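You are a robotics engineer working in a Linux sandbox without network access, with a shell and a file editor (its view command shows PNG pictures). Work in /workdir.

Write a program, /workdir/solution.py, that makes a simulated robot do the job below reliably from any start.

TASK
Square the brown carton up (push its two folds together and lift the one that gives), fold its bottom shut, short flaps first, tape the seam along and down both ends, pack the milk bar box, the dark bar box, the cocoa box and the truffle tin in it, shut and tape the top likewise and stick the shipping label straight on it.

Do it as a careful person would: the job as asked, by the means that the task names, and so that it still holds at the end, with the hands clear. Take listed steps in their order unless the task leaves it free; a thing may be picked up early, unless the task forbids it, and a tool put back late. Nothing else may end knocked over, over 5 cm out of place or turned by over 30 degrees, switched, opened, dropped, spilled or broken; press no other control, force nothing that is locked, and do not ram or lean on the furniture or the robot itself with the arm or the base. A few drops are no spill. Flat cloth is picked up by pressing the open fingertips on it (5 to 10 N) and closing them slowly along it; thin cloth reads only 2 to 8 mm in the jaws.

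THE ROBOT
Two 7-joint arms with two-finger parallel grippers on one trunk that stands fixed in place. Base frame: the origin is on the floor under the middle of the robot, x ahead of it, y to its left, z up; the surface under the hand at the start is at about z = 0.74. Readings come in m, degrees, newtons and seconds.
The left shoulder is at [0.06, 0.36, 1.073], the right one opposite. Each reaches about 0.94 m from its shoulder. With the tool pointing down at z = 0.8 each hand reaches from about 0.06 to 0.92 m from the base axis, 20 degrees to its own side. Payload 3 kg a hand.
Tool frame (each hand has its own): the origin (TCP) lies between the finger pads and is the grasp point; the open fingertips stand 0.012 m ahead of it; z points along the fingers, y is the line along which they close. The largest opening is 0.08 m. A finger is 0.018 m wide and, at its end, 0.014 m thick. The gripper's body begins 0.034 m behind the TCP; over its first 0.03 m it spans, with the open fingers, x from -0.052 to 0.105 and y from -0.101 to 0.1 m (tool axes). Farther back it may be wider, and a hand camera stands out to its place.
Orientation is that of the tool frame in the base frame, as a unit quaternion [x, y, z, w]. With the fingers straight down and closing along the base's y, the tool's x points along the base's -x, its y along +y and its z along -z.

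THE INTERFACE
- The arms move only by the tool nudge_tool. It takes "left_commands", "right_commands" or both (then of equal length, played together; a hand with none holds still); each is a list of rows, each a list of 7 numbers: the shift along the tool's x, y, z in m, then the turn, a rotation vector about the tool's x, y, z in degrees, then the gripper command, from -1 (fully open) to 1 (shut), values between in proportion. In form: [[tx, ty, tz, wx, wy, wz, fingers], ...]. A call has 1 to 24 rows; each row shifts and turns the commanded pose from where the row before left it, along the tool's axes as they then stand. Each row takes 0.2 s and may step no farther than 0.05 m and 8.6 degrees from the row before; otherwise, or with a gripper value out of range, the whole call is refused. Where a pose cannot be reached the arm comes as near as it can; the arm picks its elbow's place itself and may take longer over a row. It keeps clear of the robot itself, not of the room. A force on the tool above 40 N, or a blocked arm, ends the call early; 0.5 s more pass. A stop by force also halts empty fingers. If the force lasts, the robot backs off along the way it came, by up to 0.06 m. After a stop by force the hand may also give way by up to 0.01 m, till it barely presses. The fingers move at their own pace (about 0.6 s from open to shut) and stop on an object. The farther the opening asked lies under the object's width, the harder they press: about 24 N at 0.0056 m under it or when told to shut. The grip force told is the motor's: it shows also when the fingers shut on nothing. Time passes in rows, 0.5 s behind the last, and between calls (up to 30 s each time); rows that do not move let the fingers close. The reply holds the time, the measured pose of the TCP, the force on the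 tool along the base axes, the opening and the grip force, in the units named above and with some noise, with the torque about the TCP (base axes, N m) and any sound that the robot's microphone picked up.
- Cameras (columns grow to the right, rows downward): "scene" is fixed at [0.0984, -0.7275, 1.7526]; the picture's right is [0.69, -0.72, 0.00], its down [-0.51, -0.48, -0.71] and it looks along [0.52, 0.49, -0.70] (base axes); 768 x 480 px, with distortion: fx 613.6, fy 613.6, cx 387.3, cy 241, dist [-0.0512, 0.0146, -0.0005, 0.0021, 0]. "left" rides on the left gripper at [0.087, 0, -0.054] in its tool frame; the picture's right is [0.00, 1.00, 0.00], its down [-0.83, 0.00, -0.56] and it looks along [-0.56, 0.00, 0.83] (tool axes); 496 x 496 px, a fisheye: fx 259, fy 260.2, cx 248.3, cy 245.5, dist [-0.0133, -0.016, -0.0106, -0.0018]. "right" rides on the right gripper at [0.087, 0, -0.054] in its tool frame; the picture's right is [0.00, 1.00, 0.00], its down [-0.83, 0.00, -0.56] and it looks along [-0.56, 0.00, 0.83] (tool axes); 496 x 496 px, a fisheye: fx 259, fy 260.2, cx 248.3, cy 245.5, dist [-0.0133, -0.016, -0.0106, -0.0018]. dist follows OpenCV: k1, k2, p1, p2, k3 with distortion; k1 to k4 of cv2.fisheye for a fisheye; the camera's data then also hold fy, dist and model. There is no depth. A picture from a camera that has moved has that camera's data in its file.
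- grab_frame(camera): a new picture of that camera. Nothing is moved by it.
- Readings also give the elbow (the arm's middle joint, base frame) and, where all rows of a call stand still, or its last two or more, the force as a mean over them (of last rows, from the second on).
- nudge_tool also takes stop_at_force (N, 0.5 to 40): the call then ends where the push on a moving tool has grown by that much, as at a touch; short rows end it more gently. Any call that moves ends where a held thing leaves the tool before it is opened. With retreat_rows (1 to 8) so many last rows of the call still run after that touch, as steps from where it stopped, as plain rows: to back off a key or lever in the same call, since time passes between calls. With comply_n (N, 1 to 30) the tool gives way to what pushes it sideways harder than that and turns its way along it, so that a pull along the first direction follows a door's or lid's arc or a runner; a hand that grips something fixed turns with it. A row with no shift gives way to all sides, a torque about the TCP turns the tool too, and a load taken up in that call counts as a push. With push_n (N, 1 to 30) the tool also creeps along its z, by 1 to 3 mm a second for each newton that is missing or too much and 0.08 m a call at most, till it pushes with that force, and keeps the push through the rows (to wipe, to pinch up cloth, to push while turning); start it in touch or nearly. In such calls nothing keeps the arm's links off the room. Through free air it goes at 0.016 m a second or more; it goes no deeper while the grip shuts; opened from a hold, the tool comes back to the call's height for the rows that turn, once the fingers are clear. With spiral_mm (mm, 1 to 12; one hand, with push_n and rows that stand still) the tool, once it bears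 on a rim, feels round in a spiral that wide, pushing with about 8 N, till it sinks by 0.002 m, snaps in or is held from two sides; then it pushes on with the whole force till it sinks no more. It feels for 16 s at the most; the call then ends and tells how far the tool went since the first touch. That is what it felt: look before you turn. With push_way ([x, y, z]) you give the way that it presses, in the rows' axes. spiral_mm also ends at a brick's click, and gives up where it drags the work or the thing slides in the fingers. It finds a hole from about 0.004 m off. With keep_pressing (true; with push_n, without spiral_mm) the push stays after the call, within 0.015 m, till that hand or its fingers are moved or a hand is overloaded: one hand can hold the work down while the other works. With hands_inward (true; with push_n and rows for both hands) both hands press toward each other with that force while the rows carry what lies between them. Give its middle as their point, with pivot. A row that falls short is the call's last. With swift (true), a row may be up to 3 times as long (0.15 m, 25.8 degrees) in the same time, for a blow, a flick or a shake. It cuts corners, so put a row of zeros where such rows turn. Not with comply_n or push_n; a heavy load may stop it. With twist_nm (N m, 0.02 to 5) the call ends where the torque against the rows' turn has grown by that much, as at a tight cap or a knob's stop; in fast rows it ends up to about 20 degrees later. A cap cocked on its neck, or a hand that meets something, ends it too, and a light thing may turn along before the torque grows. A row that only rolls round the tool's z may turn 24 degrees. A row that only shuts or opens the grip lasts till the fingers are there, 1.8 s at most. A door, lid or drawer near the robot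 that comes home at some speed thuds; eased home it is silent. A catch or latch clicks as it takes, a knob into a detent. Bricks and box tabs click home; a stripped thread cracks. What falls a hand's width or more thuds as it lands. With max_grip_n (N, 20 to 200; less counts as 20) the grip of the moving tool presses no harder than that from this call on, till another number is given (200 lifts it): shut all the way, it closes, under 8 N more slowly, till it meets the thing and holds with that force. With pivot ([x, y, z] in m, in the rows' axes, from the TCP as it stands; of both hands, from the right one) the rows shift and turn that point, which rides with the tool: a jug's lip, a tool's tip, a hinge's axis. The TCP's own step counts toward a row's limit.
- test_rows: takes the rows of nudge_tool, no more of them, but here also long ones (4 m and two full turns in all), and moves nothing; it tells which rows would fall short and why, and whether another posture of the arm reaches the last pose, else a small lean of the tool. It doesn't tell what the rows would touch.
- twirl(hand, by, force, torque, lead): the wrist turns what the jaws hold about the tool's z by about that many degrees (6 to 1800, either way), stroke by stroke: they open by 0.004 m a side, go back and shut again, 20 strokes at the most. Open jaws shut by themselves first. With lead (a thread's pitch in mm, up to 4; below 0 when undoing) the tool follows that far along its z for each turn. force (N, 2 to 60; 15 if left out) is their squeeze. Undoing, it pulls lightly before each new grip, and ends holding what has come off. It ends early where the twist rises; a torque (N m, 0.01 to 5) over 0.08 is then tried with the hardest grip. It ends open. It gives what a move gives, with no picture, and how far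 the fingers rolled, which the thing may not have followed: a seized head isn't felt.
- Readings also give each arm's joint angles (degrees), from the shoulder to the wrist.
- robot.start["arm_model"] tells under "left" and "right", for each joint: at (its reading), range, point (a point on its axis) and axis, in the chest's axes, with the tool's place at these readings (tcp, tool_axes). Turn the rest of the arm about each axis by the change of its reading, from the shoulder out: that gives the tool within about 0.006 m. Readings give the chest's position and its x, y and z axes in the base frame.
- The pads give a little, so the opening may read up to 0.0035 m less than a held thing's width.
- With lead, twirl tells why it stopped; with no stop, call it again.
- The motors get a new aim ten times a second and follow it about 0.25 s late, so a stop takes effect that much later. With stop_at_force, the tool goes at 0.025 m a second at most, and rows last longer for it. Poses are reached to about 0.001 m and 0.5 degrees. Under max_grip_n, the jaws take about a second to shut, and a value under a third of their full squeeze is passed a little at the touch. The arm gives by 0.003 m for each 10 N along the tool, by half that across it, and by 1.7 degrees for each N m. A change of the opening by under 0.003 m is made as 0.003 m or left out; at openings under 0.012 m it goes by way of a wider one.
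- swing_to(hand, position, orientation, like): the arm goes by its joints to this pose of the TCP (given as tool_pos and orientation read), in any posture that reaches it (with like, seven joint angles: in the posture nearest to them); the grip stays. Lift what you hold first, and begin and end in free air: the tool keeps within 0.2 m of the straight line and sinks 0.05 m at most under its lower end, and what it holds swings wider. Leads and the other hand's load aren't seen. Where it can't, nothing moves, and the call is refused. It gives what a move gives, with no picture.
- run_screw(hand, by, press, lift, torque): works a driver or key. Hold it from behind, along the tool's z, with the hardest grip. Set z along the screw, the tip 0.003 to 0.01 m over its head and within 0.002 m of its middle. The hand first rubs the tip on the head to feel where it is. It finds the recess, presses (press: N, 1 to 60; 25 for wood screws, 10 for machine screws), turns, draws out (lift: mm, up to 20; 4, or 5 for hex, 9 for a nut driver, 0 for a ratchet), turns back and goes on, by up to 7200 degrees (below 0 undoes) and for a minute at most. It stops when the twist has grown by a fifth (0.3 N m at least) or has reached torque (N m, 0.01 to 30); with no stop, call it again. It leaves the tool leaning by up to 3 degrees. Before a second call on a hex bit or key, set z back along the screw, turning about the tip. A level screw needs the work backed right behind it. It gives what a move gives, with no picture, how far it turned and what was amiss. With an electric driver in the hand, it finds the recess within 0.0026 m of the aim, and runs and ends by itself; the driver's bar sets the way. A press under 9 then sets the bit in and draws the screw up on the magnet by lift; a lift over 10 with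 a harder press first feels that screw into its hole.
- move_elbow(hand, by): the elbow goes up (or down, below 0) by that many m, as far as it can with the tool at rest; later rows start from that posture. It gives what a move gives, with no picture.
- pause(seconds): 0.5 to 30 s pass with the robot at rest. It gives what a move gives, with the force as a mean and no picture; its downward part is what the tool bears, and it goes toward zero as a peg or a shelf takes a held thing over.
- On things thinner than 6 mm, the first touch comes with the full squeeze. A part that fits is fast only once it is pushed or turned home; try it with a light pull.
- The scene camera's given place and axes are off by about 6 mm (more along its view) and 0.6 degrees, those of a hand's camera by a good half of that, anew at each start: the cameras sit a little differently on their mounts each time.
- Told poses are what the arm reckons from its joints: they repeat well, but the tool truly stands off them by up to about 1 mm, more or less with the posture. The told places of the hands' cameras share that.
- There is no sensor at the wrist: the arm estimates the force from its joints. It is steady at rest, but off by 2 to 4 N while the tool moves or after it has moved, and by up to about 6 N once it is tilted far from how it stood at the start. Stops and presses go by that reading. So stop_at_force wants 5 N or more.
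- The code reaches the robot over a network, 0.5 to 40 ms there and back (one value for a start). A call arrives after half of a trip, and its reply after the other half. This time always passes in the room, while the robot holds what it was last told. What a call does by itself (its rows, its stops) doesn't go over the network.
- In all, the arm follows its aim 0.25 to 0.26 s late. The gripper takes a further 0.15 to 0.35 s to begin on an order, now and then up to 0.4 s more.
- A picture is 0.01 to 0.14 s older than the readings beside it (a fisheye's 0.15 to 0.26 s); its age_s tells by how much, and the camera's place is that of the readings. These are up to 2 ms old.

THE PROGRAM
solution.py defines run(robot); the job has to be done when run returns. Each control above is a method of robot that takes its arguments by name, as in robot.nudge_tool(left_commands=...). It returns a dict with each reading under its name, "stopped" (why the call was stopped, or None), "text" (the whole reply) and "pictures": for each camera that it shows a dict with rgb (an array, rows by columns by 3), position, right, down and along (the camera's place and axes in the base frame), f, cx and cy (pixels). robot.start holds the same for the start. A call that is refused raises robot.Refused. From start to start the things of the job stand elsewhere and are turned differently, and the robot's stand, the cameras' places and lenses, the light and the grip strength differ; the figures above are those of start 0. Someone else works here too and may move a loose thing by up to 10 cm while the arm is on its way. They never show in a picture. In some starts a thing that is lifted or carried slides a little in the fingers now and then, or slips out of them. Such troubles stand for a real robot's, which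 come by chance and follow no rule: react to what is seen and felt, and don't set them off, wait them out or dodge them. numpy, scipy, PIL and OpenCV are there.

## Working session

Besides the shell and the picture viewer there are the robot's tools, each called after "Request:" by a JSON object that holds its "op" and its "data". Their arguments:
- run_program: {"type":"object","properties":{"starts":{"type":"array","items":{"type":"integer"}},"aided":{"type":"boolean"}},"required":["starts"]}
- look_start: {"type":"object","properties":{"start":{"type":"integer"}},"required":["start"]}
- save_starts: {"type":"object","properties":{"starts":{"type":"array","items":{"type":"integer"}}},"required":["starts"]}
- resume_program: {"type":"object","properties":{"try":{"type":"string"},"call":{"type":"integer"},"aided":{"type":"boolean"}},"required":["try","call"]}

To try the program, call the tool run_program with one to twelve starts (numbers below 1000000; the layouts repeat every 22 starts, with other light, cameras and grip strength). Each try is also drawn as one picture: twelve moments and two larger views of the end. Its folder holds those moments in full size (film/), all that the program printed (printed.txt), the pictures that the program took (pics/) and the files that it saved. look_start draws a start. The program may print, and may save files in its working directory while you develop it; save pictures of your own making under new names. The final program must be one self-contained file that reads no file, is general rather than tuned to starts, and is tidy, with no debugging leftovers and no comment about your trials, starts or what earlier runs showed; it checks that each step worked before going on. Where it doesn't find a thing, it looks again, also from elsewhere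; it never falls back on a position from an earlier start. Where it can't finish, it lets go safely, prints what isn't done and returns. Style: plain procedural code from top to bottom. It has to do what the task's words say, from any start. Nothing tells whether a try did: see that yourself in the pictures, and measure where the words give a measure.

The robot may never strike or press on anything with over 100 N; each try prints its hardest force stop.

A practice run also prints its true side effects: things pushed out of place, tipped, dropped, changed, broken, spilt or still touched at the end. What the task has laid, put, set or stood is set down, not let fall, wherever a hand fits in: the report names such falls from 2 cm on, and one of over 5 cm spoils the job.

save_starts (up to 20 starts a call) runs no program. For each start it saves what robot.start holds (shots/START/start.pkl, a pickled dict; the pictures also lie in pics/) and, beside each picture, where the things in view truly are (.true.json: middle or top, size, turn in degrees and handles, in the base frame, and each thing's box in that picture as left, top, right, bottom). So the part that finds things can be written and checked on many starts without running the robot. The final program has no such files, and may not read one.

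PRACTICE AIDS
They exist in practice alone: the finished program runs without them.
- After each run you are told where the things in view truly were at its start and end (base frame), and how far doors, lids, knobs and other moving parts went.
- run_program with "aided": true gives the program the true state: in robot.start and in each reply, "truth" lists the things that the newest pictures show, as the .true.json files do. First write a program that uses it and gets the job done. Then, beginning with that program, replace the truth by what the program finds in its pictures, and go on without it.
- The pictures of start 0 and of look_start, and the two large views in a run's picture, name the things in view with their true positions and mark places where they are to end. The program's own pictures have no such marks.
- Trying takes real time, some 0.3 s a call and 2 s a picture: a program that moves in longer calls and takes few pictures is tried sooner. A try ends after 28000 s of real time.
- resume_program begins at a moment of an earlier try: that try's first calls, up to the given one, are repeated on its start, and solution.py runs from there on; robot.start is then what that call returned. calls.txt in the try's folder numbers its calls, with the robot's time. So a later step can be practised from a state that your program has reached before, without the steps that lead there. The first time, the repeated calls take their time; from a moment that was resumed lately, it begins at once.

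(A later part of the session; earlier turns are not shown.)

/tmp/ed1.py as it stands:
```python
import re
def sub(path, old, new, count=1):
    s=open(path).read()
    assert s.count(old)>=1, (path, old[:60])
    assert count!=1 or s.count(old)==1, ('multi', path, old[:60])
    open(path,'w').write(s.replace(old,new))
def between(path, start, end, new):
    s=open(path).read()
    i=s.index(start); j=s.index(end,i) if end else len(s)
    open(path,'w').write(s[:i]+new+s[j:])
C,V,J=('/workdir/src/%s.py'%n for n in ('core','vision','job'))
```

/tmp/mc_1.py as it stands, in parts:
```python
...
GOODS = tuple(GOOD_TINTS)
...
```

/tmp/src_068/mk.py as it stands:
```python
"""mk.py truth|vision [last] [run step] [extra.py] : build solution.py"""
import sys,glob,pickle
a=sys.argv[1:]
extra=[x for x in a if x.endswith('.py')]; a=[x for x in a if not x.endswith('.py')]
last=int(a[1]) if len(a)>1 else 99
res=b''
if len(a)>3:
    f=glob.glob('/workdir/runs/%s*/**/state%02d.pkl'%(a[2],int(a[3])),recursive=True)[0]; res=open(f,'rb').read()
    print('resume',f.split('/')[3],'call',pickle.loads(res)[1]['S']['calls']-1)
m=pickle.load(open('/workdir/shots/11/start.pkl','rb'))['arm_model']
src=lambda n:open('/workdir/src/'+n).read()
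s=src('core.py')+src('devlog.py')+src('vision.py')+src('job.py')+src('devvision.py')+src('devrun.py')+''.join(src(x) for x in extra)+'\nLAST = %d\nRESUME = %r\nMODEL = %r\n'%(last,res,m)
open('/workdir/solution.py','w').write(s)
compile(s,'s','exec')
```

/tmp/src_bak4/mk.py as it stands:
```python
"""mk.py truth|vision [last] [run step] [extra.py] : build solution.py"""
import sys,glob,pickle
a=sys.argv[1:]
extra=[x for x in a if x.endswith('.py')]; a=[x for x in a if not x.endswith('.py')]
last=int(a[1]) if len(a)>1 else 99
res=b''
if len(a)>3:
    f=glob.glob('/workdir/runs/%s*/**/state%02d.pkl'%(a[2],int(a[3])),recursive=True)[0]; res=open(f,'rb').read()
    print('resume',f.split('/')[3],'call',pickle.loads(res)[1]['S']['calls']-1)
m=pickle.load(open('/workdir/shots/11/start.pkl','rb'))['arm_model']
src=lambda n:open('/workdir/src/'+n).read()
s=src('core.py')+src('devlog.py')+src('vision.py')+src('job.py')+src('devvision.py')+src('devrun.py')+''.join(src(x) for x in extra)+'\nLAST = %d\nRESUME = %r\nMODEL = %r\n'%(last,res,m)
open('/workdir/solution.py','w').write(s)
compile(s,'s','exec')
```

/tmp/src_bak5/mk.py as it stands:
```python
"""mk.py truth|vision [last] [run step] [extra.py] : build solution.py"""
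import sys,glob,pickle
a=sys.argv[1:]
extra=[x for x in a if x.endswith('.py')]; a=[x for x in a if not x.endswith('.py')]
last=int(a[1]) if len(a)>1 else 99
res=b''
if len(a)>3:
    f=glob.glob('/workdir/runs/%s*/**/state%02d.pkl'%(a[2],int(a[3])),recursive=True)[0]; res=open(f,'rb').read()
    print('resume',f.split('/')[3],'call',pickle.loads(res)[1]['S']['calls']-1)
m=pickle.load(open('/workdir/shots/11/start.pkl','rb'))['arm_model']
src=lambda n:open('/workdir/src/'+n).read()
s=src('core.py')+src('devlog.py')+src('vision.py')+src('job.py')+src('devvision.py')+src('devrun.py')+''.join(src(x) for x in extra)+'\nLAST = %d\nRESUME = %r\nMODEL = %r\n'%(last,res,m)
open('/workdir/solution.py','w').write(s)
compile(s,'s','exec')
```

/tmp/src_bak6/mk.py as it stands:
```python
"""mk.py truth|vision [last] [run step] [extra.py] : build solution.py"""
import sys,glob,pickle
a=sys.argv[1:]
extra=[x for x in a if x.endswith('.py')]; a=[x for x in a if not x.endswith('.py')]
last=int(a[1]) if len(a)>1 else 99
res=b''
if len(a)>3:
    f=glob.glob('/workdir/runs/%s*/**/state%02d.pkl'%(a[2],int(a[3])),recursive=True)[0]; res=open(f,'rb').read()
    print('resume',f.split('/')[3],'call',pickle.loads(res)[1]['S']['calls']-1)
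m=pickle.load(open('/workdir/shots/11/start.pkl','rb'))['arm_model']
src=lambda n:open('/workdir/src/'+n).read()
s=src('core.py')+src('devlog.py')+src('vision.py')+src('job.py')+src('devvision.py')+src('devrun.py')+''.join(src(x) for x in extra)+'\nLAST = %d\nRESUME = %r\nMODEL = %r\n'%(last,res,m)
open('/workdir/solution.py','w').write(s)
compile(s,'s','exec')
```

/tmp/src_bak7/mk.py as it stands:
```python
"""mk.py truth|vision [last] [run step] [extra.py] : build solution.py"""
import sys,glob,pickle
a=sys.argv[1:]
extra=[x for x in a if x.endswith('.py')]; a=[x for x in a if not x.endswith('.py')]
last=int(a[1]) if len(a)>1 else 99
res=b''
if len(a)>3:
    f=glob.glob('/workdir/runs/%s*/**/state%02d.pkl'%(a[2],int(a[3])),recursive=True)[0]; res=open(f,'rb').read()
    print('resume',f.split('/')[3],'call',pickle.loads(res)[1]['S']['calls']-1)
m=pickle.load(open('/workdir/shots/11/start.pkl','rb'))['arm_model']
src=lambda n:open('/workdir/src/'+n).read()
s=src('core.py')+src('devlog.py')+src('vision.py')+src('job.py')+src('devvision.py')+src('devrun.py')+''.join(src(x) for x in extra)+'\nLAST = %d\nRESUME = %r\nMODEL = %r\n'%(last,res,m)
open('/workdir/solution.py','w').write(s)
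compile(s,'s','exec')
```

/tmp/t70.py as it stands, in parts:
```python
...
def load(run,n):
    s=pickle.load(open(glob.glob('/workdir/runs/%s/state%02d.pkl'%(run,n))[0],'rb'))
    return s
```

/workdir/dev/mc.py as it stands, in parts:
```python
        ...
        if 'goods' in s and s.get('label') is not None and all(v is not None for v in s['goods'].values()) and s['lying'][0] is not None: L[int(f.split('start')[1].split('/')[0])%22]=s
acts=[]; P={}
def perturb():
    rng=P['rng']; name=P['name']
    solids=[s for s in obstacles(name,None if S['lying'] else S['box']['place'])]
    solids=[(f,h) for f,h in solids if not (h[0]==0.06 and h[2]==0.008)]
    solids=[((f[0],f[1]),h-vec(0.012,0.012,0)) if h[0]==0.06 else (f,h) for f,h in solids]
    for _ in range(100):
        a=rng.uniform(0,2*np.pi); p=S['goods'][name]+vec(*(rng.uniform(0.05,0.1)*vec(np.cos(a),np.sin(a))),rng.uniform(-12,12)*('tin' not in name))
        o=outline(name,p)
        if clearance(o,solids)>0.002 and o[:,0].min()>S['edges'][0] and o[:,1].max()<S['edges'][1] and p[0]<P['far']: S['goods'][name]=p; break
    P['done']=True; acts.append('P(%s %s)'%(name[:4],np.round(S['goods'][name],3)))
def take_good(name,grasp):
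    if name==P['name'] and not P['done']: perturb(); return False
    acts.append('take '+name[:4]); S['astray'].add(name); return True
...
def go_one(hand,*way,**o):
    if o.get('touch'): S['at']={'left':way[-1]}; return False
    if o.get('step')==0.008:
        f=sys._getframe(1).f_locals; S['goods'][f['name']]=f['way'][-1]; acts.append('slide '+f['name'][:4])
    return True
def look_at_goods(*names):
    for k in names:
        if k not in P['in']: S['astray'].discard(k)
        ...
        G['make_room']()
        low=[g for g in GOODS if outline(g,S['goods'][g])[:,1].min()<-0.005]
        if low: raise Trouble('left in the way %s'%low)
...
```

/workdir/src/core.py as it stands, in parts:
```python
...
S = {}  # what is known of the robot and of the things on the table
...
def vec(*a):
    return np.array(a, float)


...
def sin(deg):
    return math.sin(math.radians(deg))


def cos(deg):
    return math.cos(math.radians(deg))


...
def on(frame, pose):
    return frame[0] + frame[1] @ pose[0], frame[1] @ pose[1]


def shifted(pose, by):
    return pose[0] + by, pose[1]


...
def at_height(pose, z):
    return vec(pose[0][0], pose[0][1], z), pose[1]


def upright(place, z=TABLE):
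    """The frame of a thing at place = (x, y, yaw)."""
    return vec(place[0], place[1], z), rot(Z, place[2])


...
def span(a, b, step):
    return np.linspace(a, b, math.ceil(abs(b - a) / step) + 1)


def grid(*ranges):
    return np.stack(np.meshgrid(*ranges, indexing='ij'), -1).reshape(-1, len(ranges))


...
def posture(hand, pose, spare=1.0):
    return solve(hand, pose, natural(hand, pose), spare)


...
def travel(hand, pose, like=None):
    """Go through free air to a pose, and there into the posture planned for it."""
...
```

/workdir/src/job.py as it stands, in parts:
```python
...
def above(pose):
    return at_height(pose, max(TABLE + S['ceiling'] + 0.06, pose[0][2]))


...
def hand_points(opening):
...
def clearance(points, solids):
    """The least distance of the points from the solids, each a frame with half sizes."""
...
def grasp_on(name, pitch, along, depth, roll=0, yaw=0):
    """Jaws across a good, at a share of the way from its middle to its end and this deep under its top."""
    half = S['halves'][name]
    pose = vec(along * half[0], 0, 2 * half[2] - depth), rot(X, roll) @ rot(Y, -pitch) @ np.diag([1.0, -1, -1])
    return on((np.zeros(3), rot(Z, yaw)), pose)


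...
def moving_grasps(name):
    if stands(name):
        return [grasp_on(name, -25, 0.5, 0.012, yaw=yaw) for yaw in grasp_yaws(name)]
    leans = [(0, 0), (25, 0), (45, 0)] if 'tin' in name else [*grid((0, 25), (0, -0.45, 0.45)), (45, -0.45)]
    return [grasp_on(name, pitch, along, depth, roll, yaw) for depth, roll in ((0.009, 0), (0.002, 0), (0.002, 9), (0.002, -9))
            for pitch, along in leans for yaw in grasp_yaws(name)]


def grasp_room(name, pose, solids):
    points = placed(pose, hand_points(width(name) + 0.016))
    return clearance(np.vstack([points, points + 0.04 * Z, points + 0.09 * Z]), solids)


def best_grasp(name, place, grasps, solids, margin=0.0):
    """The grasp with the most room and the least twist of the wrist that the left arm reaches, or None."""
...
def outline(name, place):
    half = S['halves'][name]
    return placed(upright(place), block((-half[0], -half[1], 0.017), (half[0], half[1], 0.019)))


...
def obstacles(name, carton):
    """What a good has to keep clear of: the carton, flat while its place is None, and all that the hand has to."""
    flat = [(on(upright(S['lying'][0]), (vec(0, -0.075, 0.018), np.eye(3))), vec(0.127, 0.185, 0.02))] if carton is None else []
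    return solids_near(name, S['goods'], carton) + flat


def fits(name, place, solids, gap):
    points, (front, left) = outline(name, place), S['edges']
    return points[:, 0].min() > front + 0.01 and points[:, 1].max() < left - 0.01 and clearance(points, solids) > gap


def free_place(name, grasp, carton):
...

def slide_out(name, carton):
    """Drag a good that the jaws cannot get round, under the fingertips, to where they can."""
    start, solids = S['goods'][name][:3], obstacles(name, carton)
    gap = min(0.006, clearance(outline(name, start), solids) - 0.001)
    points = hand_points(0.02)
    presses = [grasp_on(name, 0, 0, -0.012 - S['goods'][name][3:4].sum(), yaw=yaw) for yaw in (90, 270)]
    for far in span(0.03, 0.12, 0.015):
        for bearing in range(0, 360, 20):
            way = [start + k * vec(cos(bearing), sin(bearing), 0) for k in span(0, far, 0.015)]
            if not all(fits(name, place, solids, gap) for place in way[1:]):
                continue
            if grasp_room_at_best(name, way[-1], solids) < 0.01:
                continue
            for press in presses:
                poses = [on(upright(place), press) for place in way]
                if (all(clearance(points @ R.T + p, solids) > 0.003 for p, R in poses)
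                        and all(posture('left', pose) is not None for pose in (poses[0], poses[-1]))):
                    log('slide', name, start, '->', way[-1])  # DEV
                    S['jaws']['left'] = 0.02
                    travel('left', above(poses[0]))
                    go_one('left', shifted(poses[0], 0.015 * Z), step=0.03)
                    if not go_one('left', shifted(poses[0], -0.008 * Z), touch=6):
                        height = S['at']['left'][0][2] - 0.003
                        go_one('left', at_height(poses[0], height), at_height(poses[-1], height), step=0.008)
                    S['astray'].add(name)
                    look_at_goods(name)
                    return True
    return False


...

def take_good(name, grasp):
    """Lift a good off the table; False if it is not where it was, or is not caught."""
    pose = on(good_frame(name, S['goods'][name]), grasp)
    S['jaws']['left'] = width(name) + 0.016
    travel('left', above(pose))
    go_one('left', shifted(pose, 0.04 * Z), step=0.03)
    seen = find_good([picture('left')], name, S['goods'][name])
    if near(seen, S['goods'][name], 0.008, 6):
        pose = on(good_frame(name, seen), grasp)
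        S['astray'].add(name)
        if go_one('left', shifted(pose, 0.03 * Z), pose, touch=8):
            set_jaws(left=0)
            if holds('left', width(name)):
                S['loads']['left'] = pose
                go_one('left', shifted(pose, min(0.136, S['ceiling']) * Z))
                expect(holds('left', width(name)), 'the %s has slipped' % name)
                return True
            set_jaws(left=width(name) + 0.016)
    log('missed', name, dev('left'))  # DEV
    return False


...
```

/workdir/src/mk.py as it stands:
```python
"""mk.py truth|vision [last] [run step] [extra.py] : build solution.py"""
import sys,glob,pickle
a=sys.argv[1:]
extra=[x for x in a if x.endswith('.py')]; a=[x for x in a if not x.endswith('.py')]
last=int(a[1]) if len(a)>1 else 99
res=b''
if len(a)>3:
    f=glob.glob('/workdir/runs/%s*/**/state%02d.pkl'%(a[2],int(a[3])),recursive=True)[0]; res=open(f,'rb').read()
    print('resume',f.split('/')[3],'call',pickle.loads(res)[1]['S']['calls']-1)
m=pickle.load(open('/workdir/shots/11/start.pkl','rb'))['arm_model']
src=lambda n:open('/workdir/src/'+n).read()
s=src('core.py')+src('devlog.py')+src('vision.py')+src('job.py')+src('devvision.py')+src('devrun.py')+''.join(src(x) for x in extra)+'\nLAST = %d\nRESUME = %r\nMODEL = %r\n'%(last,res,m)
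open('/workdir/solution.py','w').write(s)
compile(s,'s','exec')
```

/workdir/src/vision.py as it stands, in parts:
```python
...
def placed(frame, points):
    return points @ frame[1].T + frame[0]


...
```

```bash
cd /workdir && rm -rf /tmp/src_bak8 && cp -r src /tmp/src_bak8 && grep -l "slide .* box\|slide truffle" runs/*/log.txt | head -20; grep -h "slide .* box\|slide truffle" runs/*/log.txt | head -20
cat > /tmp/e_s1.py <<'EOF'
exec(open('/tmp/ed1.py').read())
between(J,'def slide_out(name, carton):','def take_good(name, grasp):','''def plan_slide(name, solids):
    """The fingertips' poses on top of a good at both ends of the shortest drag to where the jaws get round it, or None."""
    def clear(press, way):
        poses = [on(upright(place), press) for place in way]
        return all(clearance(placed(pose, points), solids) > 0.003 for pose in poses) and posture('left', poses[-1]) is not None

    start, points = S['goods'][name][:3], hand_points(0.02)
    gap = min(0.006, clearance(outline(name, start), solids) - 0.001)
    presses = [grasp_on(name, pitch, along, -0.012 - 0.004 * sin(pitch) - S['goods'][name][3:4].sum(), yaw=yaw)
               for pitch, along in ((0, 0), (20, 0), (40, 0), (20, -0.25), (40, -0.25)) for yaw in (90, 270, 0, 180, 45, 135, 225, 315)]
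    presses = [press for press in presses if clear(press, [start])]
    for far, bearing in grid(span(0.03, 0.15, 0.015), range(0, 360, 20)):
        way = [start + k * vec(cos(bearing), sin(bearing), 0) for k in span(0, far, 0.015)]
        press = all(fits(name, place, solids, gap) for place in way[1:]) and next((press for press in presses if clear(press, way)), None)
        grasp = press and best_grasp(name, way[-1], moving_grasps(name), solids)
        if grasp and grasp_room(name, on(upright(way[-1]), grasp), solids) > 0.01:
            return on(upright(start), press), on(upright(way[-1]), press)
    return None


def slide_out(name, carton):
    """Drag a good that the jaws cannot get round, under the fingertips, to where they can; False if there is no way to."""
    way = plan_slide(name, obstacles(name, carton))
    if way is None:
        return False
    log('slide', name, S['goods'][name], '->', way[1][0] - way[0][0], way[0][1][:, 2])  # DEV
    S['jaws']['left'] = 0.02
    travel('left', above(way[0]))
    go_one('left', shifted(way[0], 0.015 * Z), step=0.03)
    if not go_one('left', shifted(way[0], -0.008 * Z), touch=6):
        go_one('left', *[at_height(pose, S['at']['left'][0][2] - 0.003) for pose in way], step=0.008)
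    S['astray'].add(name)
    look_at_goods(name)
    return True


''')
EOF
python3 /tmp/e_s1.py
python3 - <<'EOF'
s=open('/workdir/dev/mc.py').read()
s=s.replace("f=sys._getframe(1).f_locals; S['goods'][f['name']]=f['way'][-1]; acts.append('slide '+f['name'][:4])","f=sys._getframe(1).f_locals; d=way[-1][0]-way[0][0]; S['goods'][f['name']]=S['goods'][f['name']]+d; acts.append('slide '+f['name'][:4]+str(np.round(d[:2],3))+'p%.0f'%np.degrees(np.arccos(-way[0][1][2,2].clip(-1,1))))")
open('/workdir/dev/mc.py','w').write(s)
EOF
export OMP_NUM_THREADS=1; (timeout 550 python3 dev/mc.py 1 150 5 68 53 130 > /tmp/mc1.txt 2>&1 &  timeout 550 python3 dev/mc.py 2 150 2 81 117 127 > /tmp/mc2.txt 2>&1; wait); cat /tmp/mc1.txt /tmp/mc2.txt
```

```text
runs/069_start14/log.txt
runs/069_start5/log.txt
runs/074_start13/log.txt
runs/078_start13/log.txt
runs/078_start14/log.txt
runs/078_start5/log.txt
runs/083_start23/log.txt
runs/084_start22/log.txt
runs/094_start57/log.txt
runs/094_start58/log.txt
runs/095_start58/log.txt
runs/097_start66/log.txt
runs/097_start71/log.txt
runs/099_start79/log.txt
runs/099_start80/log.txt
runs/109_start102/log.txt
runs/109_start103/log.txt
#61 slide dark bar box [ 0.762  0.003 98.02 ] -> [ 0.772  0.062 98.02 ]
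#29 slide dark bar box [ 0.717 -0.068 -4.938] -> [ 0.74  -0.049 -4.938]
#45 slide dark bar box [  0.761   0.043 103.105] -> [  0.753   0.087 103.105]
#49 slide dark bar box [  0.761   0.043 103.105] -> [  0.753   0.087 103.105]
#65 slide dark bar box [ 0.762  0.003 98.049] -> [ 0.773  0.062 98.049]
#33 slide dark bar box [  0.716  -0.068 175.169] -> [  0.739  -0.048 175.169]
#63 slide dark bar box [  0.614   0.116 170.599] -> [  0.608   0.086 170.599]
#49 slide dark bar box [0.737 0.03  6.419] -> [0.76  0.049 6.419]
#49 slide dark bar box [  0.761   0.044 102.981] -> [  0.738   0.063 102.981]
#65 slide dark bar box [ 0.763  0.004 98.   ] -> [ 0.773  0.063 98.   ]
#65 slide dark bar box [ 0.763  0.003 97.812] -> [ 0.773  0.062 97.812]
#79 slide dark bar box [ 0.774  0.051 98.444] -> [ 0.789  0.077 98.444]
#49 slide dark bar box [0.735 0.029 6.041] -> [0.758 0.048 6.041]
#33 slide dark bar box [  0.714  -0.067 174.661] -> [  0.737  -0.048 174.661]
#49 slide dark bar box [  0.762   0.043 103.06 ] -> [  0.739   0.063 103.06 ]
#65 slide dark bar box [ 0.76   0.002 98.151] -> [ 0.752  0.046 98.151]
#73 slide dark bar box [ 0.762  0.002 98.148] -> [ 0.754  0.046 98.148]
#41 slide milk bar box [  0.677  -0.076 165.488] -> [  0.706  -0.065 165.488]
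ok 5 layout 17 3s ['P(dark [ 8.1400e-01 -1.5000e-02  9.2152e+01])', 'slide dark[-0.045  0.   ]p20']
BAD 68 layout 17 1s left in the way ['dark bar box'] ['P(dark [8.2100e-01 4.0000e-02 9.5363e+01])'] label [ 0.88  0.06 -1.89]
ok 53 layout 18 2s ['P(milk [ 0.836  0.139 23.118])', 'carton', 'slide milk[-0.023  0.019]p20', 'carton']
BAD 130 layout 10 5s the truffle tin lies where it cannot be taken ['P(truf [0.889 0.043 0.   ])', 'carton'] label [ 0.85 -0.04 -8.6 ]
bad 2 of 150
BAD 2 layout 10 4s the truffle tin lies where it cannot be taken ['P(truf [0.908 0.036 0.   ])', 'carton'] label [ 0.85 -0.04 -8.6 ]
ok 81 layout 7 2s ['P(coco [8.20000e-01 8.50000e-02 1.02226e+02])', 'carton', 'slide coco[-0.008  0.044]p20', 'carton']
BAD 117 layout 2 0s the cocoa box lies where it cannot be taken ['P(coco [  0.848   0.191 127.95 ])', 'carton'] label [ 0.91  0.2  15.55]
BAD 127 layout 12 1s the cocoa box lies where it cannot be taken ['P(coco [  0.913   0.2   142.537])', 'carton'] label [ 0.88  0.1  -0.01]
bad 3 of 150
```

```bash
cd /workdir && python3 - <<'EOF'
s=open('/workdir/dev/mc.py').read()
s=s.replace("low=[g for g in GOODS if outline(g,S['goods'][g])[:,1].min()<-0.005]","low=[g for g in GOODS if (lambda o:((o[:,1]<-0.005)&(o[:,0]<0.79)).any())(outline(g,S['goods'][g]))]")
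s=s.replace("        bad+=1;","        pickle.dump((dict(S),str(e)),open('/tmp/bad_%d_%d.pkl'%(seed,i),'wb')); bad+=1;")
s=s.replace("acts=[]; P={}","acts=[]; P={}; np.set_printoptions(suppress=True)")
open('/workdir/dev/mc.py','w').write(s)
EOF
export OMP_NUM_THREADS=1; (timeout 550 python3 dev/mc.py 1 150 68 130 > /tmp/mc1.txt 2>&1 &  timeout 550 python3 dev/mc.py 2 150 2 117 127 > /tmp/mc2.txt 2>&1; wait); cat /tmp/mc1.txt /tmp/mc2.txt
cat > /tmp/dbg.py <<'EOF'
import sys,pickle,numpy as np
np.set_printoptions(suppress=True,precision=3)
exec(open('/tmp/mc_1.py').read())
for f in sys.argv[1:]:
    s,e=pickle.load(open(f,'rb')); S.clear(); S.update(s)
    name=[g for g in GOODS if g in e][0]
    print(f,e,S['goods'],S['box']['place'],S['edges'])
    solids=obstacles(name,S['box']['place']); start=S['goods'][name][:3]; points=hand_points(0.02)
    print('gap',clearance(outline(name,start),solids))
    ok=[]
    for pitch in (0,10,20,30,40,50,60):
      for along in (0,-0.25,-0.5):
        for yaw in range(0,360,15):
            press=grasp_on(name,pitch,along,-0.012-0.004*sin(pitch),yaw=yaw); pose=on(upright(start),press)
            if clearance(placed(pose,points),solids)>0.003 and posture('left',pose) is not None: ok.append((pitch,along,yaw))
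    print(len(ok),ok[:60])
    gap=min(0.006, clearance(outline(name, start), solids) - 0.001)
    print('fits',[b for b in range(0,360,20) if all(fits(name,start+k*vec(cos(b),sin(b),0),solids,gap) for k in (0.015,0.03))])
EOF
python3 /tmp/dbg.py /tmp/bad_*.pkl
```

```text
BAD 68 layout 17 1s the dark bar box lies where it cannot be taken ['P(dark [ 0.821  0.04  95.363])', 'carton'] label [ 0.88  0.06 -1.89]
BAD 130 layout 10 4s the truffle tin lies where it cannot be taken ['P(truf [0.889 0.043 0.   ])', 'carton'] label [ 0.85 -0.04 -8.6 ]
bad 2 of 150
BAD 2 layout 10 4s the truffle tin lies where it cannot be taken ['P(truf [0.908 0.036 0.   ])', 'carton'] label [ 0.85 -0.04 -8.6 ]
BAD 117 layout 2 0s the cocoa box lies where it cannot be taken ['P(coco [  0.848   0.191 127.95 ])', 'carton'] label [ 0.91  0.2  15.55]
BAD 127 layout 12 1s the cocoa box lies where it cannot be taken ['P(coco [  0.913   0.2   142.537])', 'carton'] label [ 0.88  0.1  -0.01]
bad 3 of 150
/tmp/bad_1_130.pkl the truffle tin lies where it cannot be taken {'truffle tin': array([0.889, 0.043, 0.   ])} [  0.65  -0.27 -35.  ] (np.float64(0.5411320754716982), np.float64(0.32599999999999996))
gap -0.005353459661414907
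0 []
fits [0, 20, 40, 60, 80, 100, 120, 140, 160]
/tmp/bad_1_68.pkl the dark bar box lies where it cannot be taken {'dark bar box': array([ 0.821,  0.04 , 95.363]), 'cocoa box': array([  0.763,   0.173, 116.146]), 'truffle tin': array([0.644, 0.235, 0.   ])} [  0.65  -0.27 -35.  ] (np.float64(0.5411320754716982), np.float64(0.32999999999999996))
gap -0.009158720382691839
24 [(10, -0.5, 255), (10, -0.5, 270), (10, -0.5, 285), (20, -0.5, 255), (20, -0.5, 270), (20, -0.5, 285), (30, -0.5, 255), (30, -0.5, 270), (30, -0.5, 285), (30, -0.5, 300), (30, -0.5, 315), (40, -0.5, 255), (40, -0.5, 270), (40, -0.5, 285), (40, -0.5, 300), (40, -0.5, 315), (50, -0.5, 255), (50, -0.5, 270), (50, -0.5, 285), (50, -0.5, 300), (60, -0.5, 255), (60, -0.5, 270), (60, -0.5, 285), (60, -0.5, 300)]
fits [100, 120, 140, 160, 180, 200, 220, 240, 260]
/tmp/bad_2_117.pkl the cocoa box lies where it cannot be taken {'cocoa box': array([  0.848,   0.191, 127.95 ]), 'truffle tin': array([0.656, 0.297, 0.   ])} [  0.65  -0.27 -35.  ] (np.float64(0.5767924528301887), np.float64(0.43000000000000005))
gap -0.009360555136993354
50 [(0, -0.25, 240), (0, -0.5, 210), (0, -0.5, 225), (0, -0.5, 240), (0, -0.5, 255), (0, -0.5, 270), (10, -0.25, 240), (10, -0.25, 255), (10, -0.5, 225), (10, -0.5, 240), (10, -0.5, 255), (10, -0.5, 270), (20, -0.25, 240), (20, -0.25, 255), (20, -0.5, 210), (20, -0.5, 225), (20, -0.5, 240), (20, -0.5, 255), (20, -0.5, 270), (30, -0.25, 240), (30, -0.25, 255), (30, -0.5, 195), (30, -0.5, 210), (30, -0.5, 225), (30, -0.5, 240), (30, -0.5, 255), (30, -0.5, 270), (40, -0.25, 240), (40, -0.25, 255), (40, -0.5, 210), (40, -0.5, 225), (40, -0.5, 240), (40, -0.5, 255), (40, -0.5, 270), (40, -0.5, 285), (50, -0.25, 240), (50, -0.25, 255), (50, -0.5, 210), (50, -0.5, 225), (50, -0.5, 240), (50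, -0.5, 255), (50, -0.5, 270), (50, -0.5, 285), (60, -0.25, 240), (60, -0.25, 255), (60, -0.25, 270), (60, -0.5, 240), (60, -0.5, 255), (60, -0.5, 270), (60, -0.5, 285)]
fits [120, 140, 160, 180, 200, 220, 240, 260, 280]
/tmp/bad_2_127.pkl the cocoa box lies where it cannot be taken {'cocoa box': array([  0.913,   0.2  , 142.537]), 'truffle tin': array([0.712, 0.23 , 0.   ])} [  0.65  -0.27 -35.  ] (np.float64(0.5411320754716982), np.float64(0.42600000000000005))
gap -0.0078063299691915125
2 [(50, -0.5, 150), (60, -0.5, 150)]
fits [0, 20, 40, 60, 80, 100, 120, 140, 160, 180]
/tmp/bad_2_2.pkl the truffle tin lies where it cannot be taken {'truffle tin': array([0.908, 0.036, 0.   ])} [  0.65  -0.27 -35.  ] (np.float64(0.5411320754716982), np.float64(0.32599999999999996))
gap -0.00973342374614912
0 []
fits [0, 20, 40, 60, 80, 100, 120, 140, 160]
```

```bash
cd /workdir && python3 - <<'EOF'
import json,glob
f=sorted(glob.glob('shots/11/pics/*scene*.true.json'))[0]
d=json.load(open(f))
for t in (d if isinstance(d,list) else d.get('things',d)):
    if 'label' in json.dumps(t)[:80] or 'feed' in json.dumps(t)[:80]: print(t)
EOF
ls runs/109_start97/film | head -20
```

```text
{'name': 'shipping label', 'centre': [0.909, 0.049, 0.815], 'size': [0.076, 0.114, 0.0], 'yaw': -90.0, 'tilt': 0, 'foot_top_z': [0.814, 0.816], 'box': [398, 162, 449, 193]}
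00_0s.png
01_41s.png
02_76s.png
03_114s.png
04_166s.png
05_233s.png
06_365s.png
07_508s.png
08_643s.png
09_723s.png
10_789s.png
11_827s.png
```

```bash
cd /workdir && ls runs/109_start97/pics | tail -12; tail -30 runs/109_start97/log.txt | cut -c1-220
```

```text
551_left.json
551_left.png
552_scene.json
552_scene.png
559_left.json
559_left.png
561_right.json
561_right.png
565_left.json
565_left.png
566_scene.json
566_scene.png
#447 TROUBLE expect:23 < pack:1867 < attempt:1981 the dark bar box lies where it cannot be taken
#447 dp[-0.2 -0.5 -0.1] dr[ 0.1  0.  -0. ] F[ 3  0 -2] g80.1/0 [13 17 -7 98  3 76  5] dp[-0.3 -0.1  0. ] dr[ 0.1 -0.1 -0.3] F[ 1 -1 -1] g80.1/0 [ -4  -4  -7 119   5  64 -84]
#448 KT=-29 FB=90 FT=-39 LB=90 LT=-44 LW=87 RT=-45 {'brown': ([0.608, -0.335, 0.792], 145.0, 90), 'milk ': ([0.692, -0.322, 0.765], -125.0, 0), 'dark ': ([0.853, 0.148, 0.758], 84.0, 0), 'cocoa': ([0.743, 0.303, 0.758], 
#457 box (0.649 -0.272 -35) e(-0.1 -1.1 -0.1) q0.83 a92 [-45 -42 -27 -35] true a87 [-45, -44, -29, -39]
#461 no move dark bar box [ 0.853  0.147 83.755] True
#461 TROUBLE expect:23 < pack:1867 < attempt:1981 the dark bar box lies where it cannot be taken
#461 dp[-0.1  0.1 -0.7] dr[ 0.2 -0.2  0.1] F[ 2  0 -1] g80.1/0 [ 19  20  -1  96  -2  66 -31] dp[ 0.  -0.3  0.5] dr[-0.  -0.   0.3] F[ 1 -1 -1] g80.1/0 [ -8 -30  -6 154  15  46 -64]
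#462 KT=-29 FB=90 FT=-39 LB=90 LT=-44 LW=87 RB=90 RT=-45 {'brown': ([0.608, -0.335, 0.792], 145.0, 90), 'milk ': ([0.692, -0.322, 0.765], -125.0, 0), 'dark ': ([0.853, 0.148, 0.758], 84.0, 0), 'cocoa': ([0.743, 0.303, 0.
#471 box (0.649 -0.271 -35) e(-0.4 -0.9 0.0) q0.89 a93 [-45 -41 -28 -38] true a87 [-45, -44, -29, -39]
#475 cocoa (0.735 0.307 69) e(-7.6 4.1 -0.4) q0.75
#475 no move dark bar box [ 0.854  0.147 84.034] True
#475 TROUBLE expect:23 < pack:1867 < attempt:1981 the dark bar box lies where it cannot be taken
#475 dp[-0.1  0.2  0. ] dr[-0.  -0.   0.1] F[ 1  0 -2] g80.1/0 [  10   29   11   92  -33   30 -136] dp[-0.2 -0.2 -0.3] dr[ 0.2 -0.2  0. ] F[ 1 -1 -1] g80.1/0 [ -8 -21  -1 137   6  59 -58]
#476 KT=-29 FB=90 FT=-39 LT=-44 LW=87 RB=90 RT=-45 {'brown': ([0.608, -0.335, 0.792], 145.0, 90), 'milk ': ([0.692, -0.322, 0.765], -125.0, 0), 'dark ': ([0.853, 0.148, 0.758], 84.0, 0), 'cocoa': ([0.743, 0.303, 0.758], 
#485 box (0.649 -0.271 -35) e(-0.8 -0.4 -0.1) q0.92 a93 [-44 -43 -29 -38] true a87 [-45, -44, -29, -39]
#489 no move dark bar box [ 0.854  0.147 84.737] True
#489 TROUBLE expect:23 < pack:1867 < attempt:1981 the dark bar box lies where it cannot be taken
#489 dp[ 0.2 -0.2 -0.1] dr[-0.   0.  -0.1] F[0 2 0] g80.1/0 [ 28  12   3 105   5  72  28] dp[ 0.  -0.1  0.1] dr[0. 0. 0.] F[ 1 -2  0] g80.1/0 [ -6  -5  -6 119   6  64 -84]
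#490 KT=-29 FB=90 FT=-39 LT=-44 LW=87 RB=90 RT=-45 {'brown': ([0.608, -0.335, 0.792], 145.0, 90), 'milk ': ([0.692, -0.322, 0.765], -125.0, 0), 'dark ': ([0.853, 0.148, 0.758], 84.0, 0), 'cocoa': ([0.743, 0.303, 0.758], 
#499 box (0.649 -0.272 -35) e(-0.0 -1.3 -0.1) q0.82 a92 [-45 -42 -27 -35] true a87 [-45, -44, -29, -39]
#503 no move dark bar box [ 0.854  0.146 83.749] True
#503 TROUBLE expect:23 < pack:1867 < attempt:1981 the dark bar box lies where it cannot be taken
#503 dp[-0.3 -0.3  0. ] dr[ 0.1 -0.1 -0.1] F[ 1  4 -1] g80.1/0 [25 21 -4 92  6 77 18] dp[0.1 0.1 0. ] dr[-0.1 -0.  -0. ] F[ 0 -2 -1] g80.1/0 [-11 -30  -3 154  17  46 -65]
#504 KT=-29 FB=90 FT=-39 LT=-44 LW=87 RB=90 RT=-45 {'brown': ([0.608, -0.335, 0.792], 145.0, 90), 'milk ': ([0.692, -0.322, 0.765], -125.0, 0), 'dark ': ([0.853, 0.148, 0.758], 84.0, 0), 'cocoa': ([0.743, 0.303, 0.758], 
#513 box (0.649 -0.271 -35) e(-0.3 -0.8 -0.0) q0.90 a93 [-45 -42 -28 -38] true a87 [-45, -44, -29, -39]
#517 dark  (0.853 0.144 84) e(0.2 -4.2 -0.1) q1.00
#517 no move dark bar box [ 0.853  0.144 83.917] True
#517 TROUBLE expect:23 < pack:1867 < attempt:1981 the dark bar box lies where it cannot be taken
#517 dp[-0.6 -1.2  0.5] dr[-0.1  0.   0. ] F[ 1  2 -2] g80.1/0 [14 17 -8 97  4 76  4] dp[0. 0. 0.] dr[ 0.  -0.1 -0. ] F[ 0 -1 -1] g80.1/0 [-10 -21   1 137   8  59 -58]
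#518 KT=-29 FB=90 FT=-39 LT=-44 LW=87 RB=90 RT=-45 {'brown': ([0.608, -0.335, 0.792], 145.0, 90), 'milk ': ([0.692, -0.322, 0.765], -125.0, 0), 'dark ': ([0.853, 0.148, 0.758], 84.0, 0), 'cocoa': ([0.743, 0.303, 0.758], 
```

View /workdir/runs/109_start97/pics/565_left.png

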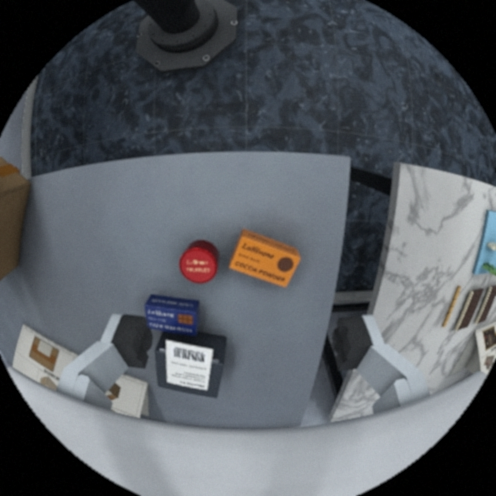

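```bash
cd /workdir && python3 src/mk.py vision 13 109_start97 10
```

```text
resume 109_start97 call 395
```

Request:
{"op": "resume_program", "data": {"try": "109_start97", "call": 395, "aided": true}}

```text
start 97: the program ran to its end; ended at 910 s after 189 calls; force stops 0; side effects: none; picture: runs/110_start97/film.png
truly, at the start (base frame, m): brown carton middle [0.709, -0.14, 0.742], turned -67.0 degrees; milk bar box middle [0.669, 0.102, 0.758], turned -146.0 degrees; brown carton inside top [0.668, -0.158, 0.818], turned -67.0 degrees; dark bar box middle [0.808, 0.071, 0.758], turned 86.0 degrees; cocoa box middle [0.743, 0.303, 0.758], turned 69.0 degrees; truffle tin middle [0.748, 0.207, 0.758], turned 90.0 degrees; shipping label middle [0.925, 0.176, 0.815], turned -101.0 degrees; brown carton left bottom flap middle [0.618, -0.141, 0.748], turned to 0.0 degrees (shut 90.0, open 0.0); brown carton front bottom flap middle [0.628, -0.175, 0.742], turned to 0.0 degrees (shut 90.0, open 0.0); brown carton left wall middle [0.696, -0.108, 0.748], turned to 2.0 degrees (shut 90.0, open 0.0); brown carton back bottom flap middle [0.685, -0.313, 0.751], turned to 0.0 degrees (shut 90.0, open 0.0); label feeder middle [0.95, 0.171, 0.777], turned -101.0 degrees; brown carton left top flap middle [0.774, -0.075, 0.748], turned to 0.0 degrees (shut 90.0, open 0.0); brown carton right bottom flap middle [0.703, -0.344, 0.744], turned to -0.0 degrees (shut 90.0, open 0.0); brown carton back wall middle [0.767, -0.279, 0.751], turned to 178.0 degrees (shut 90.0, open 0.0); brown carton front top flap middle [0.791, -0.106, 0.742], turned to 0.0 degrees (shut 90.0, open 0.0)
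truly, at the end (base frame, m): brown carton middle [0.599, -0.227, 0.792], turned 145.0 degrees; milk bar box middle [0.682, -0.214, 0.765], turned -125.0 degrees; brown carton inside top [0.643, -0.165, 0.748], turned 145.0 degrees; dark bar box middle [0.58, -0.142, 0.765], turned -125.0 degrees; cocoa box middle [0.631, -0.176, 0.761], turned 55.0 degrees; truffle tin middle [0.637, -0.17, 0.798], turned -154.0 degrees; shipping label middle [0.925, 0.176, 0.815], turned -101.0 degrees; brown carton right top flap middle [0.526, -0.084, 0.866], turned to -44.6 degrees (shut 90.0, open 0.0); brown carton front top flap middle [0.585, -0.247, 0.873], turned to -38.6 degrees (shut 90.0, open 0.0); brown carton back top flap middle [0.692, -0.083, 0.876], turned to -28.9 degrees (shut 90.0, open 0.0); brown carton right wall middle [0.549, -0.098, 0.792], turned to 87.4 degrees (shut 90.0, open 0.0); brown carton left top flap middle [0.754, -0.241, 0.867], turned to -43.5 degrees (shut 90.0, open 0.0); brown carton back wall middle [0.682, -0.098, 0.792], turned to 92.6 degrees (shut 90.0, open 0.0); brown carton right bottom flap middle [0.581, -0.119, 0.745], turned to 89.7 degrees (shut 90.0, open 0.0); brown carton left wall middle [0.732, -0.227, 0.792], turned to 87.4 degrees (shut 90.0, open 0.0); brown carton back bottom flap middle [0.66, -0.129, 0.742], turned to 90.0 degrees (shut 90.0, open 0.0)
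truly, parts that move: brown carton left bottom flap turns from 90 (shut) to 0 (open) degrees: 0 at the start, 0 to 123.5 on the way, 89.7 at the end; brown carton front bottom flap turns from 90 (shut) to 0 (open) degrees: 0 at the start, -61.4 to 90.3 on the way, 90 at the end; brown carton left wall turns from 90 (shut) to 0 (open) degrees: 2 at the start, 2 to 134.2 on the way, 87.4 at the end; brown carton back bottom flap turns from 90 (shut) to 0 (open) degrees: 0 at the start, -61.6 to 90.3 on the way, 90 at the end; brown carton left top flap turns from 90 (shut) to 0 (open) degrees: 0 at the start, -88.2 to 0 on the way, -43.5 at the end; brown carton right bottom flap turns from 90 (shut) to 0 (open) degrees: -0 at the start, -0 to 130.7 on the way, 89.7 at the end; brown carton back wall turns from 90 (shut) to 0 (open) degrees: 178 at the start, 45.8 to 178 on the way, 92.6 at the end; brown carton front top flap turns from 90 (shut) to 0 (open) degrees: 0 at the start, -80.1 to 4.1 on the way, -38.6 at the end
The carton is packed, taped and labelled.
```

```bash
cd /workdir && grep -n "slide\|dark  \|TROUBLE\|placed\|no move\|move " runs/110_start97/log.txt | cut -c1-200
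```

```text
2:#399 no move dark bar box [ 0.853  0.146 83.834] True
6:#419 no move dark bar box [ 0.854  0.146 83.587] True
7:#419 slide dark bar box [ 0.854  0.146 83.587] -> [-0.045  0.     0.   ] [ 0.34  -0.038 -0.94 ]
19:#454 move dark bar box [ 0.809  0.148 85.578] -> [ 0.815  0.13  55.578]
24:#510 placed dark bar box 0 2.0 dp[ 0.4 -0.8  2.9] dr[-0.7  0.2 -0.2] F[2 5 6] g51.8/38 [0.58, -0.145, 0.783] 24
29:#541 placed cocoa box 0 -0.6 dp[-0.7  0.3  0.4] dr[-0.1 -0.2  0.5] F[3 1 0] g50.8/38 [0.629, -0.179, 0.778] 24
34:#571 placed truffle tin 0 -0.2 dp[1.9 0.1 0.7] dr[-0.   0.   0.5] F[ 4  2 -1] g56.0/38 [0.637, -0.17, 0.798] 0
```

```bash
cd /workdir && python3 - <<'EOF'
s=open('/workdir/dev/mc.py').read()
s=s.replace("solids=[((f[0],f[1]),h-vec(0.012,0.012,0)) if h[0]==0.06","solids=[((f[0],f[1]),h-vec(0.002,0.009,0)) if h[0]==0.06")
open('/workdir/dev/mc.py','w').write(s)
EOF
export OMP_NUM_THREADS=1; (timeout 560 python3 dev/mc.py 3 150 > /tmp/mc1.txt 2>&1 &  timeout 560 python3 dev/mc.py 4 150 > /tmp/mc2.txt 2>&1; wait); grep -h -i "bad" /tmp/mc1.txt /tmp/mc2.txt | cut -c1-220; grep -h '^ok' /tmp/mc1.txt /tmp/mc2.txt | awk '{print $5}' | sort -n | tail -5; tail -1 /tmp/mc1.txt /tmp/mc2.txt 2>/dev/null| cut -c1-100
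```

```text
BAD 87 layout 10 7s the truffle tin lies where it cannot be taken ['P(truf [0.909 0.053 0.   ])', 'carton'] label [ 0.85 -0.04 -8.6 ]
BAD 130 layout 13 2s left in the way ['milk bar box'] ['P(milk [ 0.587 -0.057 68.078])', 'slide dark[-0.023  0.019]p0'] label [  0.87   0.07 -31.06]
bad 2 of 150
BAD 17 layout 9 3s the dark bar box lies where it cannot be taken ['P(dark [ 0.905  0.052 97.282])', 'carton'] label [  0.92   0.17 -10.75]
BAD 21 layout 16 2s the cocoa box lies where it cannot be taken ['P(coco [ 0.919  0.162 27.762])', 'carton'] label [  0.9    0.04 -13.71]
BAD 36 layout 14 6s the cocoa box lies where it cannot be taken ['P(coco [ 0.884  0.129 44.678])', 'slide dark[0.01  0.059]p0', 'carton'] label [  0.86   0.01 -16.32]
BAD 128 layout 17 3s left in the way ['dark bar box'] ['P(dark [  0.818  -0.019 108.211])'] label [ 0.88  0.06 -1.89]
bad 4 of 150
4s
4s
4s
5s
5s
```

```bash
cd /workdir && cp /tmp/mc_3.py /tmp/mc_1.py && sed -i "s/solids=obstacles(name,S\['box'\]\['place'\])/solids=obstacles(name,None if S['lying'] else S['box']['place']); print('lying',S['lying'],'grasp',best_grasp(name,S['goods'][name],moving_grasps(name),solids) is not None)/; s/ok\[:60\]/ok[:24]/" /tmp/dbg.py && python3 /tmp/dbg.py /tmp/bad_3_*.pkl /tmp/bad_4_*.pkl | cut -c1-520
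```

```text
/tmp/bad_3_130.pkl left in the way ['milk bar box'] {'milk bar box': array([ 0.587, -0.057, 68.078]), 'dark bar box': array([  0.744,   0.083, 192.514]), 'cocoa box': array([  0.747,   0.244, 125.53 ]), 'truffle tin': array([0.637, 0.154, 0.   ])} [  0.67   -0.215 -45.   ] (np.float64(0.5411320754716982), np.float64(0.378))
lying (array([  0.718,  -0.191, -15.773]), np.float64(2.2561509002622993)) grasp False
gap 0.007728102214728358
365 [(0, 0, 0), (0, 0, 15), (0, 0, 30), (0, 0, 45), (0, 0, 60), (0, 0, 75), (0, 0, 90), (0, 0, 105), (0, 0, 120), (0, 0, 135), (0, 0, 150), (0, 0, 165), (0, 0, 180), (0, 0, 195), (0, 0, 225), (0, 0, 240), (0, 0, 255), (0, 0, 270), (0, 0, 285), (0, 0, 300), (0, 0, 315), (0, 0, 330), (0, 0, 345), (0, -0.25, 0)]
fits []
/tmp/bad_3_87.pkl the truffle tin lies where it cannot be taken {'truffle tin': array([0.909, 0.053, 0.   ])} [  0.65  -0.27 -35.  ] (np.float64(0.5411320754716982), np.float64(0.32599999999999996))
lying None grasp False
gap 0.007494803650780701
0 []
fits [0, 20, 40, 60, 80, 100, 120, 140, 160]
/tmp/bad_4_128.pkl left in the way ['dark bar box'] {'milk bar box': array([  0.626,   0.051, 130.185]), 'dark bar box': array([  0.818,  -0.019, 108.211]), 'cocoa box': array([  0.763,   0.173, 116.146]), 'truffle tin': array([0.644, 0.235, 0.   ])} [  0.67   -0.215 -45.   ] (np.float64(0.5411320754716982), np.float64(0.32999999999999996))
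lying (array([  0.746,  -0.184, -13.125]), np.float64(3.0523139979463716)) grasp False
gap 0.003703198651058018
46 [(10, -0.5, 240), (10, -0.5, 255), (20, 0, 240), (20, 0, 255), (20, -0.25, 240), (20, -0.25, 255), (20, -0.25, 270), (20, -0.5, 240), (20, -0.5, 255), (20, -0.5, 270), (30, 0, 255), (30, 0, 270), (30, -0.25, 240), (30, -0.25, 255), (30, -0.25, 270), (30, -0.5, 240), (30, -0.5, 255), (30, -0.5, 270), (30, -0.5, 285), (40, 0, 255), (40, 0, 270), (40, 0, 285), (40, -0.25, 240), (40, -0.25, 255)]
fits [120, 140, 160, 180]
/tmp/bad_4_17.pkl the dark bar box lies where it cannot be taken {'dark bar box': array([ 0.905,  0.052, 97.282]), 'cocoa box': array([ 0.744,  0.302, 68.605]), 'truffle tin': array([0.751, 0.206, 0.   ])} [  0.65  -0.27 -35.  ] (np.float64(0.5926415094339623), np.float64(0.42600000000000005))
lying None grasp False
gap 0.013171519140206145
5 [(40, -0.5, 270), (50, -0.5, 270), (60, -0.25, 270), (60, -0.5, 270), (60, -0.5, 285)]
fits [0, 160, 180, 200, 220, 240, 260, 280, 300, 320, 340]
/tmp/bad_4_21.pkl the cocoa box lies where it cannot be taken {'cocoa box': array([ 0.919,  0.162, 27.762]), 'truffle tin': array([0.711, 0.261, 0.   ])} [  0.65  -0.27 -35.  ] (np.float64(0.5411320754716982), np.float64(0.382))
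lying None grasp False
gap 0.015111944967544685
9 [(20, -0.5, 315), (40, -0.5, 300), (40, -0.5, 315), (50, -0.5, 270), (50, -0.5, 300), (50, -0.5, 315), (60, -0.25, 270), (60, -0.5, 270), (60, -0.5, 315)]
fits [0, 20, 40, 60, 80, 100, 120, 140, 160, 180, 200, 340]
/tmp/bad_4_36.pkl the cocoa box lies where it cannot be taken {'cocoa box': array([ 0.884,  0.129, 44.678]), 'truffle tin': array([0.68, 0.14, 0.  ])} [  0.65  -0.27 -35.  ] (np.float64(0.5411320754716982), np.float64(0.32599999999999996))
lying None grasp False
gap 0.012032821896947488
25 [(20, -0.25, 285), (20, -0.5, 285), (20, -0.5, 300), (30, -0.25, 285), (30, -0.5, 285), (40, -0.25, 255), (40, -0.25, 285), (40, -0.5, 240), (40, -0.5, 255), (40, -0.5, 285), (50, 0, 285), (50, -0.25, 240), (50, -0.25, 255), (50, -0.25, 285), (50, -0.5, 240), (50, -0.5, 255), (50, -0.5, 285), (60, 0, 285), (60, -0.25, 240), (60, -0.25, 255), (60, -0.25, 285), (60, -0.5, 240), (60, -0.5, 255), (60, -0.5, 285)]
fits [0, 20, 40, 60, 80, 100, 120, 140, 160, 180, 340]
```

```bash
cd /workdir && cat > /tmp/e_s2.py <<'EOF'
exec(open('/tmp/ed1.py').read())
sub(J,'''    presses = [grasp_on(name, pitch, along, -0.012 - 0.004 * sin(pitch) - S['goods'][name][3:4].sum(), yaw=yaw)
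               for pitch, along in ((0, 0), (20, 0), (40, 0), (20, -0.25), (40, -0.25)) for yaw in (90, 270, 0, 180, 45, 135, 225, 315)]
''','''    presses = [grasp_on(name, pitch, along, -0.012 - 0.004 * sin(pitch) - S['goods'][name][3:4].sum(), yaw=yaw)
               for pitch, along in ((0, 0), (20, 0), (40, 0), (20, -0.3), (40, -0.3), (55, -0.3))
               for yaw in sorted(range(0, 360, 15), key=lambda yaw: abs(cos(yaw)))]
''')
sub(J,'''def fits(name, place, solids, gap):
    points, (front, left) = outline(name, place), S['edges']
    return points[:, 0].min() > front + 0.01 and points[:, 1].max() < left - 0.01 and clearance(points, solids) > gap
''','''def fits(name, place, solids, gap):
    """Does a good at this place keep this gap to the solids, and about as far inside the table's edges?"""
    points, (front, left) = outline(name, place), S['edges']
    return min(points[:, 0].min() - front + 0.01, left + 0.01 - points[:, 1].max(), clearance(points, solids)) > gap
''')
EOF
python3 /tmp/e_s2.py; export OMP_NUM_THREADS=1; (timeout 560 python3 dev/mc.py 3 150 87 130 > /tmp/mc1.txt 2>&1 &  timeout 560 python3 dev/mc.py 4 150 17 21 36 128 > /tmp/mc2.txt 2>&1; wait); cat /tmp/mc1.txt /tmp/mc2.txt | cut -c1-250
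```

```text
BAD 87 layout 10 8s the truffle tin lies where it cannot be taken ['P(truf [0.909 0.053 0.   ])', 'carton'] label [ 0.85 -0.04 -8.6 ]
ok 130 layout 13 4s ['P(milk [ 0.587 -0.057 68.078])', 'slide milk[0.005 0.03 ]p0', 'slide dark[-0.023  0.019]p0']
bad 1 of 150
ok 17 layout 9 8s ['P(dark [ 0.905  0.052 97.282])', 'slide dark[-0.06  0.  ]p55']
ok 21 layout 16 5s ['P(coco [ 0.919  0.162 27.762])', 'carton', 'slide coco[-0.008  0.044]p55', 'carton']
ok 36 layout 14 9s ['P(coco [ 0.884  0.129 44.678])', 'slide dark[0.01  0.059]p0', 'slide coco[0.005 0.03 ]p20']
BAD 128 layout 17 3s left in the way ['dark bar box'] ['P(dark [  0.818  -0.019 108.211])'] label [ 0.88  0.06 -1.89]
bad 1 of 150
```

```bash
cd /workdir && python3 src/mk.py vision 11 109_start97 10 && sed -i 's/for pitch, along in ((0, 0), (20, 0), (40, 0), (20, -0.3), (40, -0.3), (55, -0.3))/for pitch, along in [(55, -0.3)]/' solution.py && grep -n "55, -0.3" solution.py
```

```text
resume 109_start97 call 395
1703:               for pitch, along in [(55, -0.3)]
```

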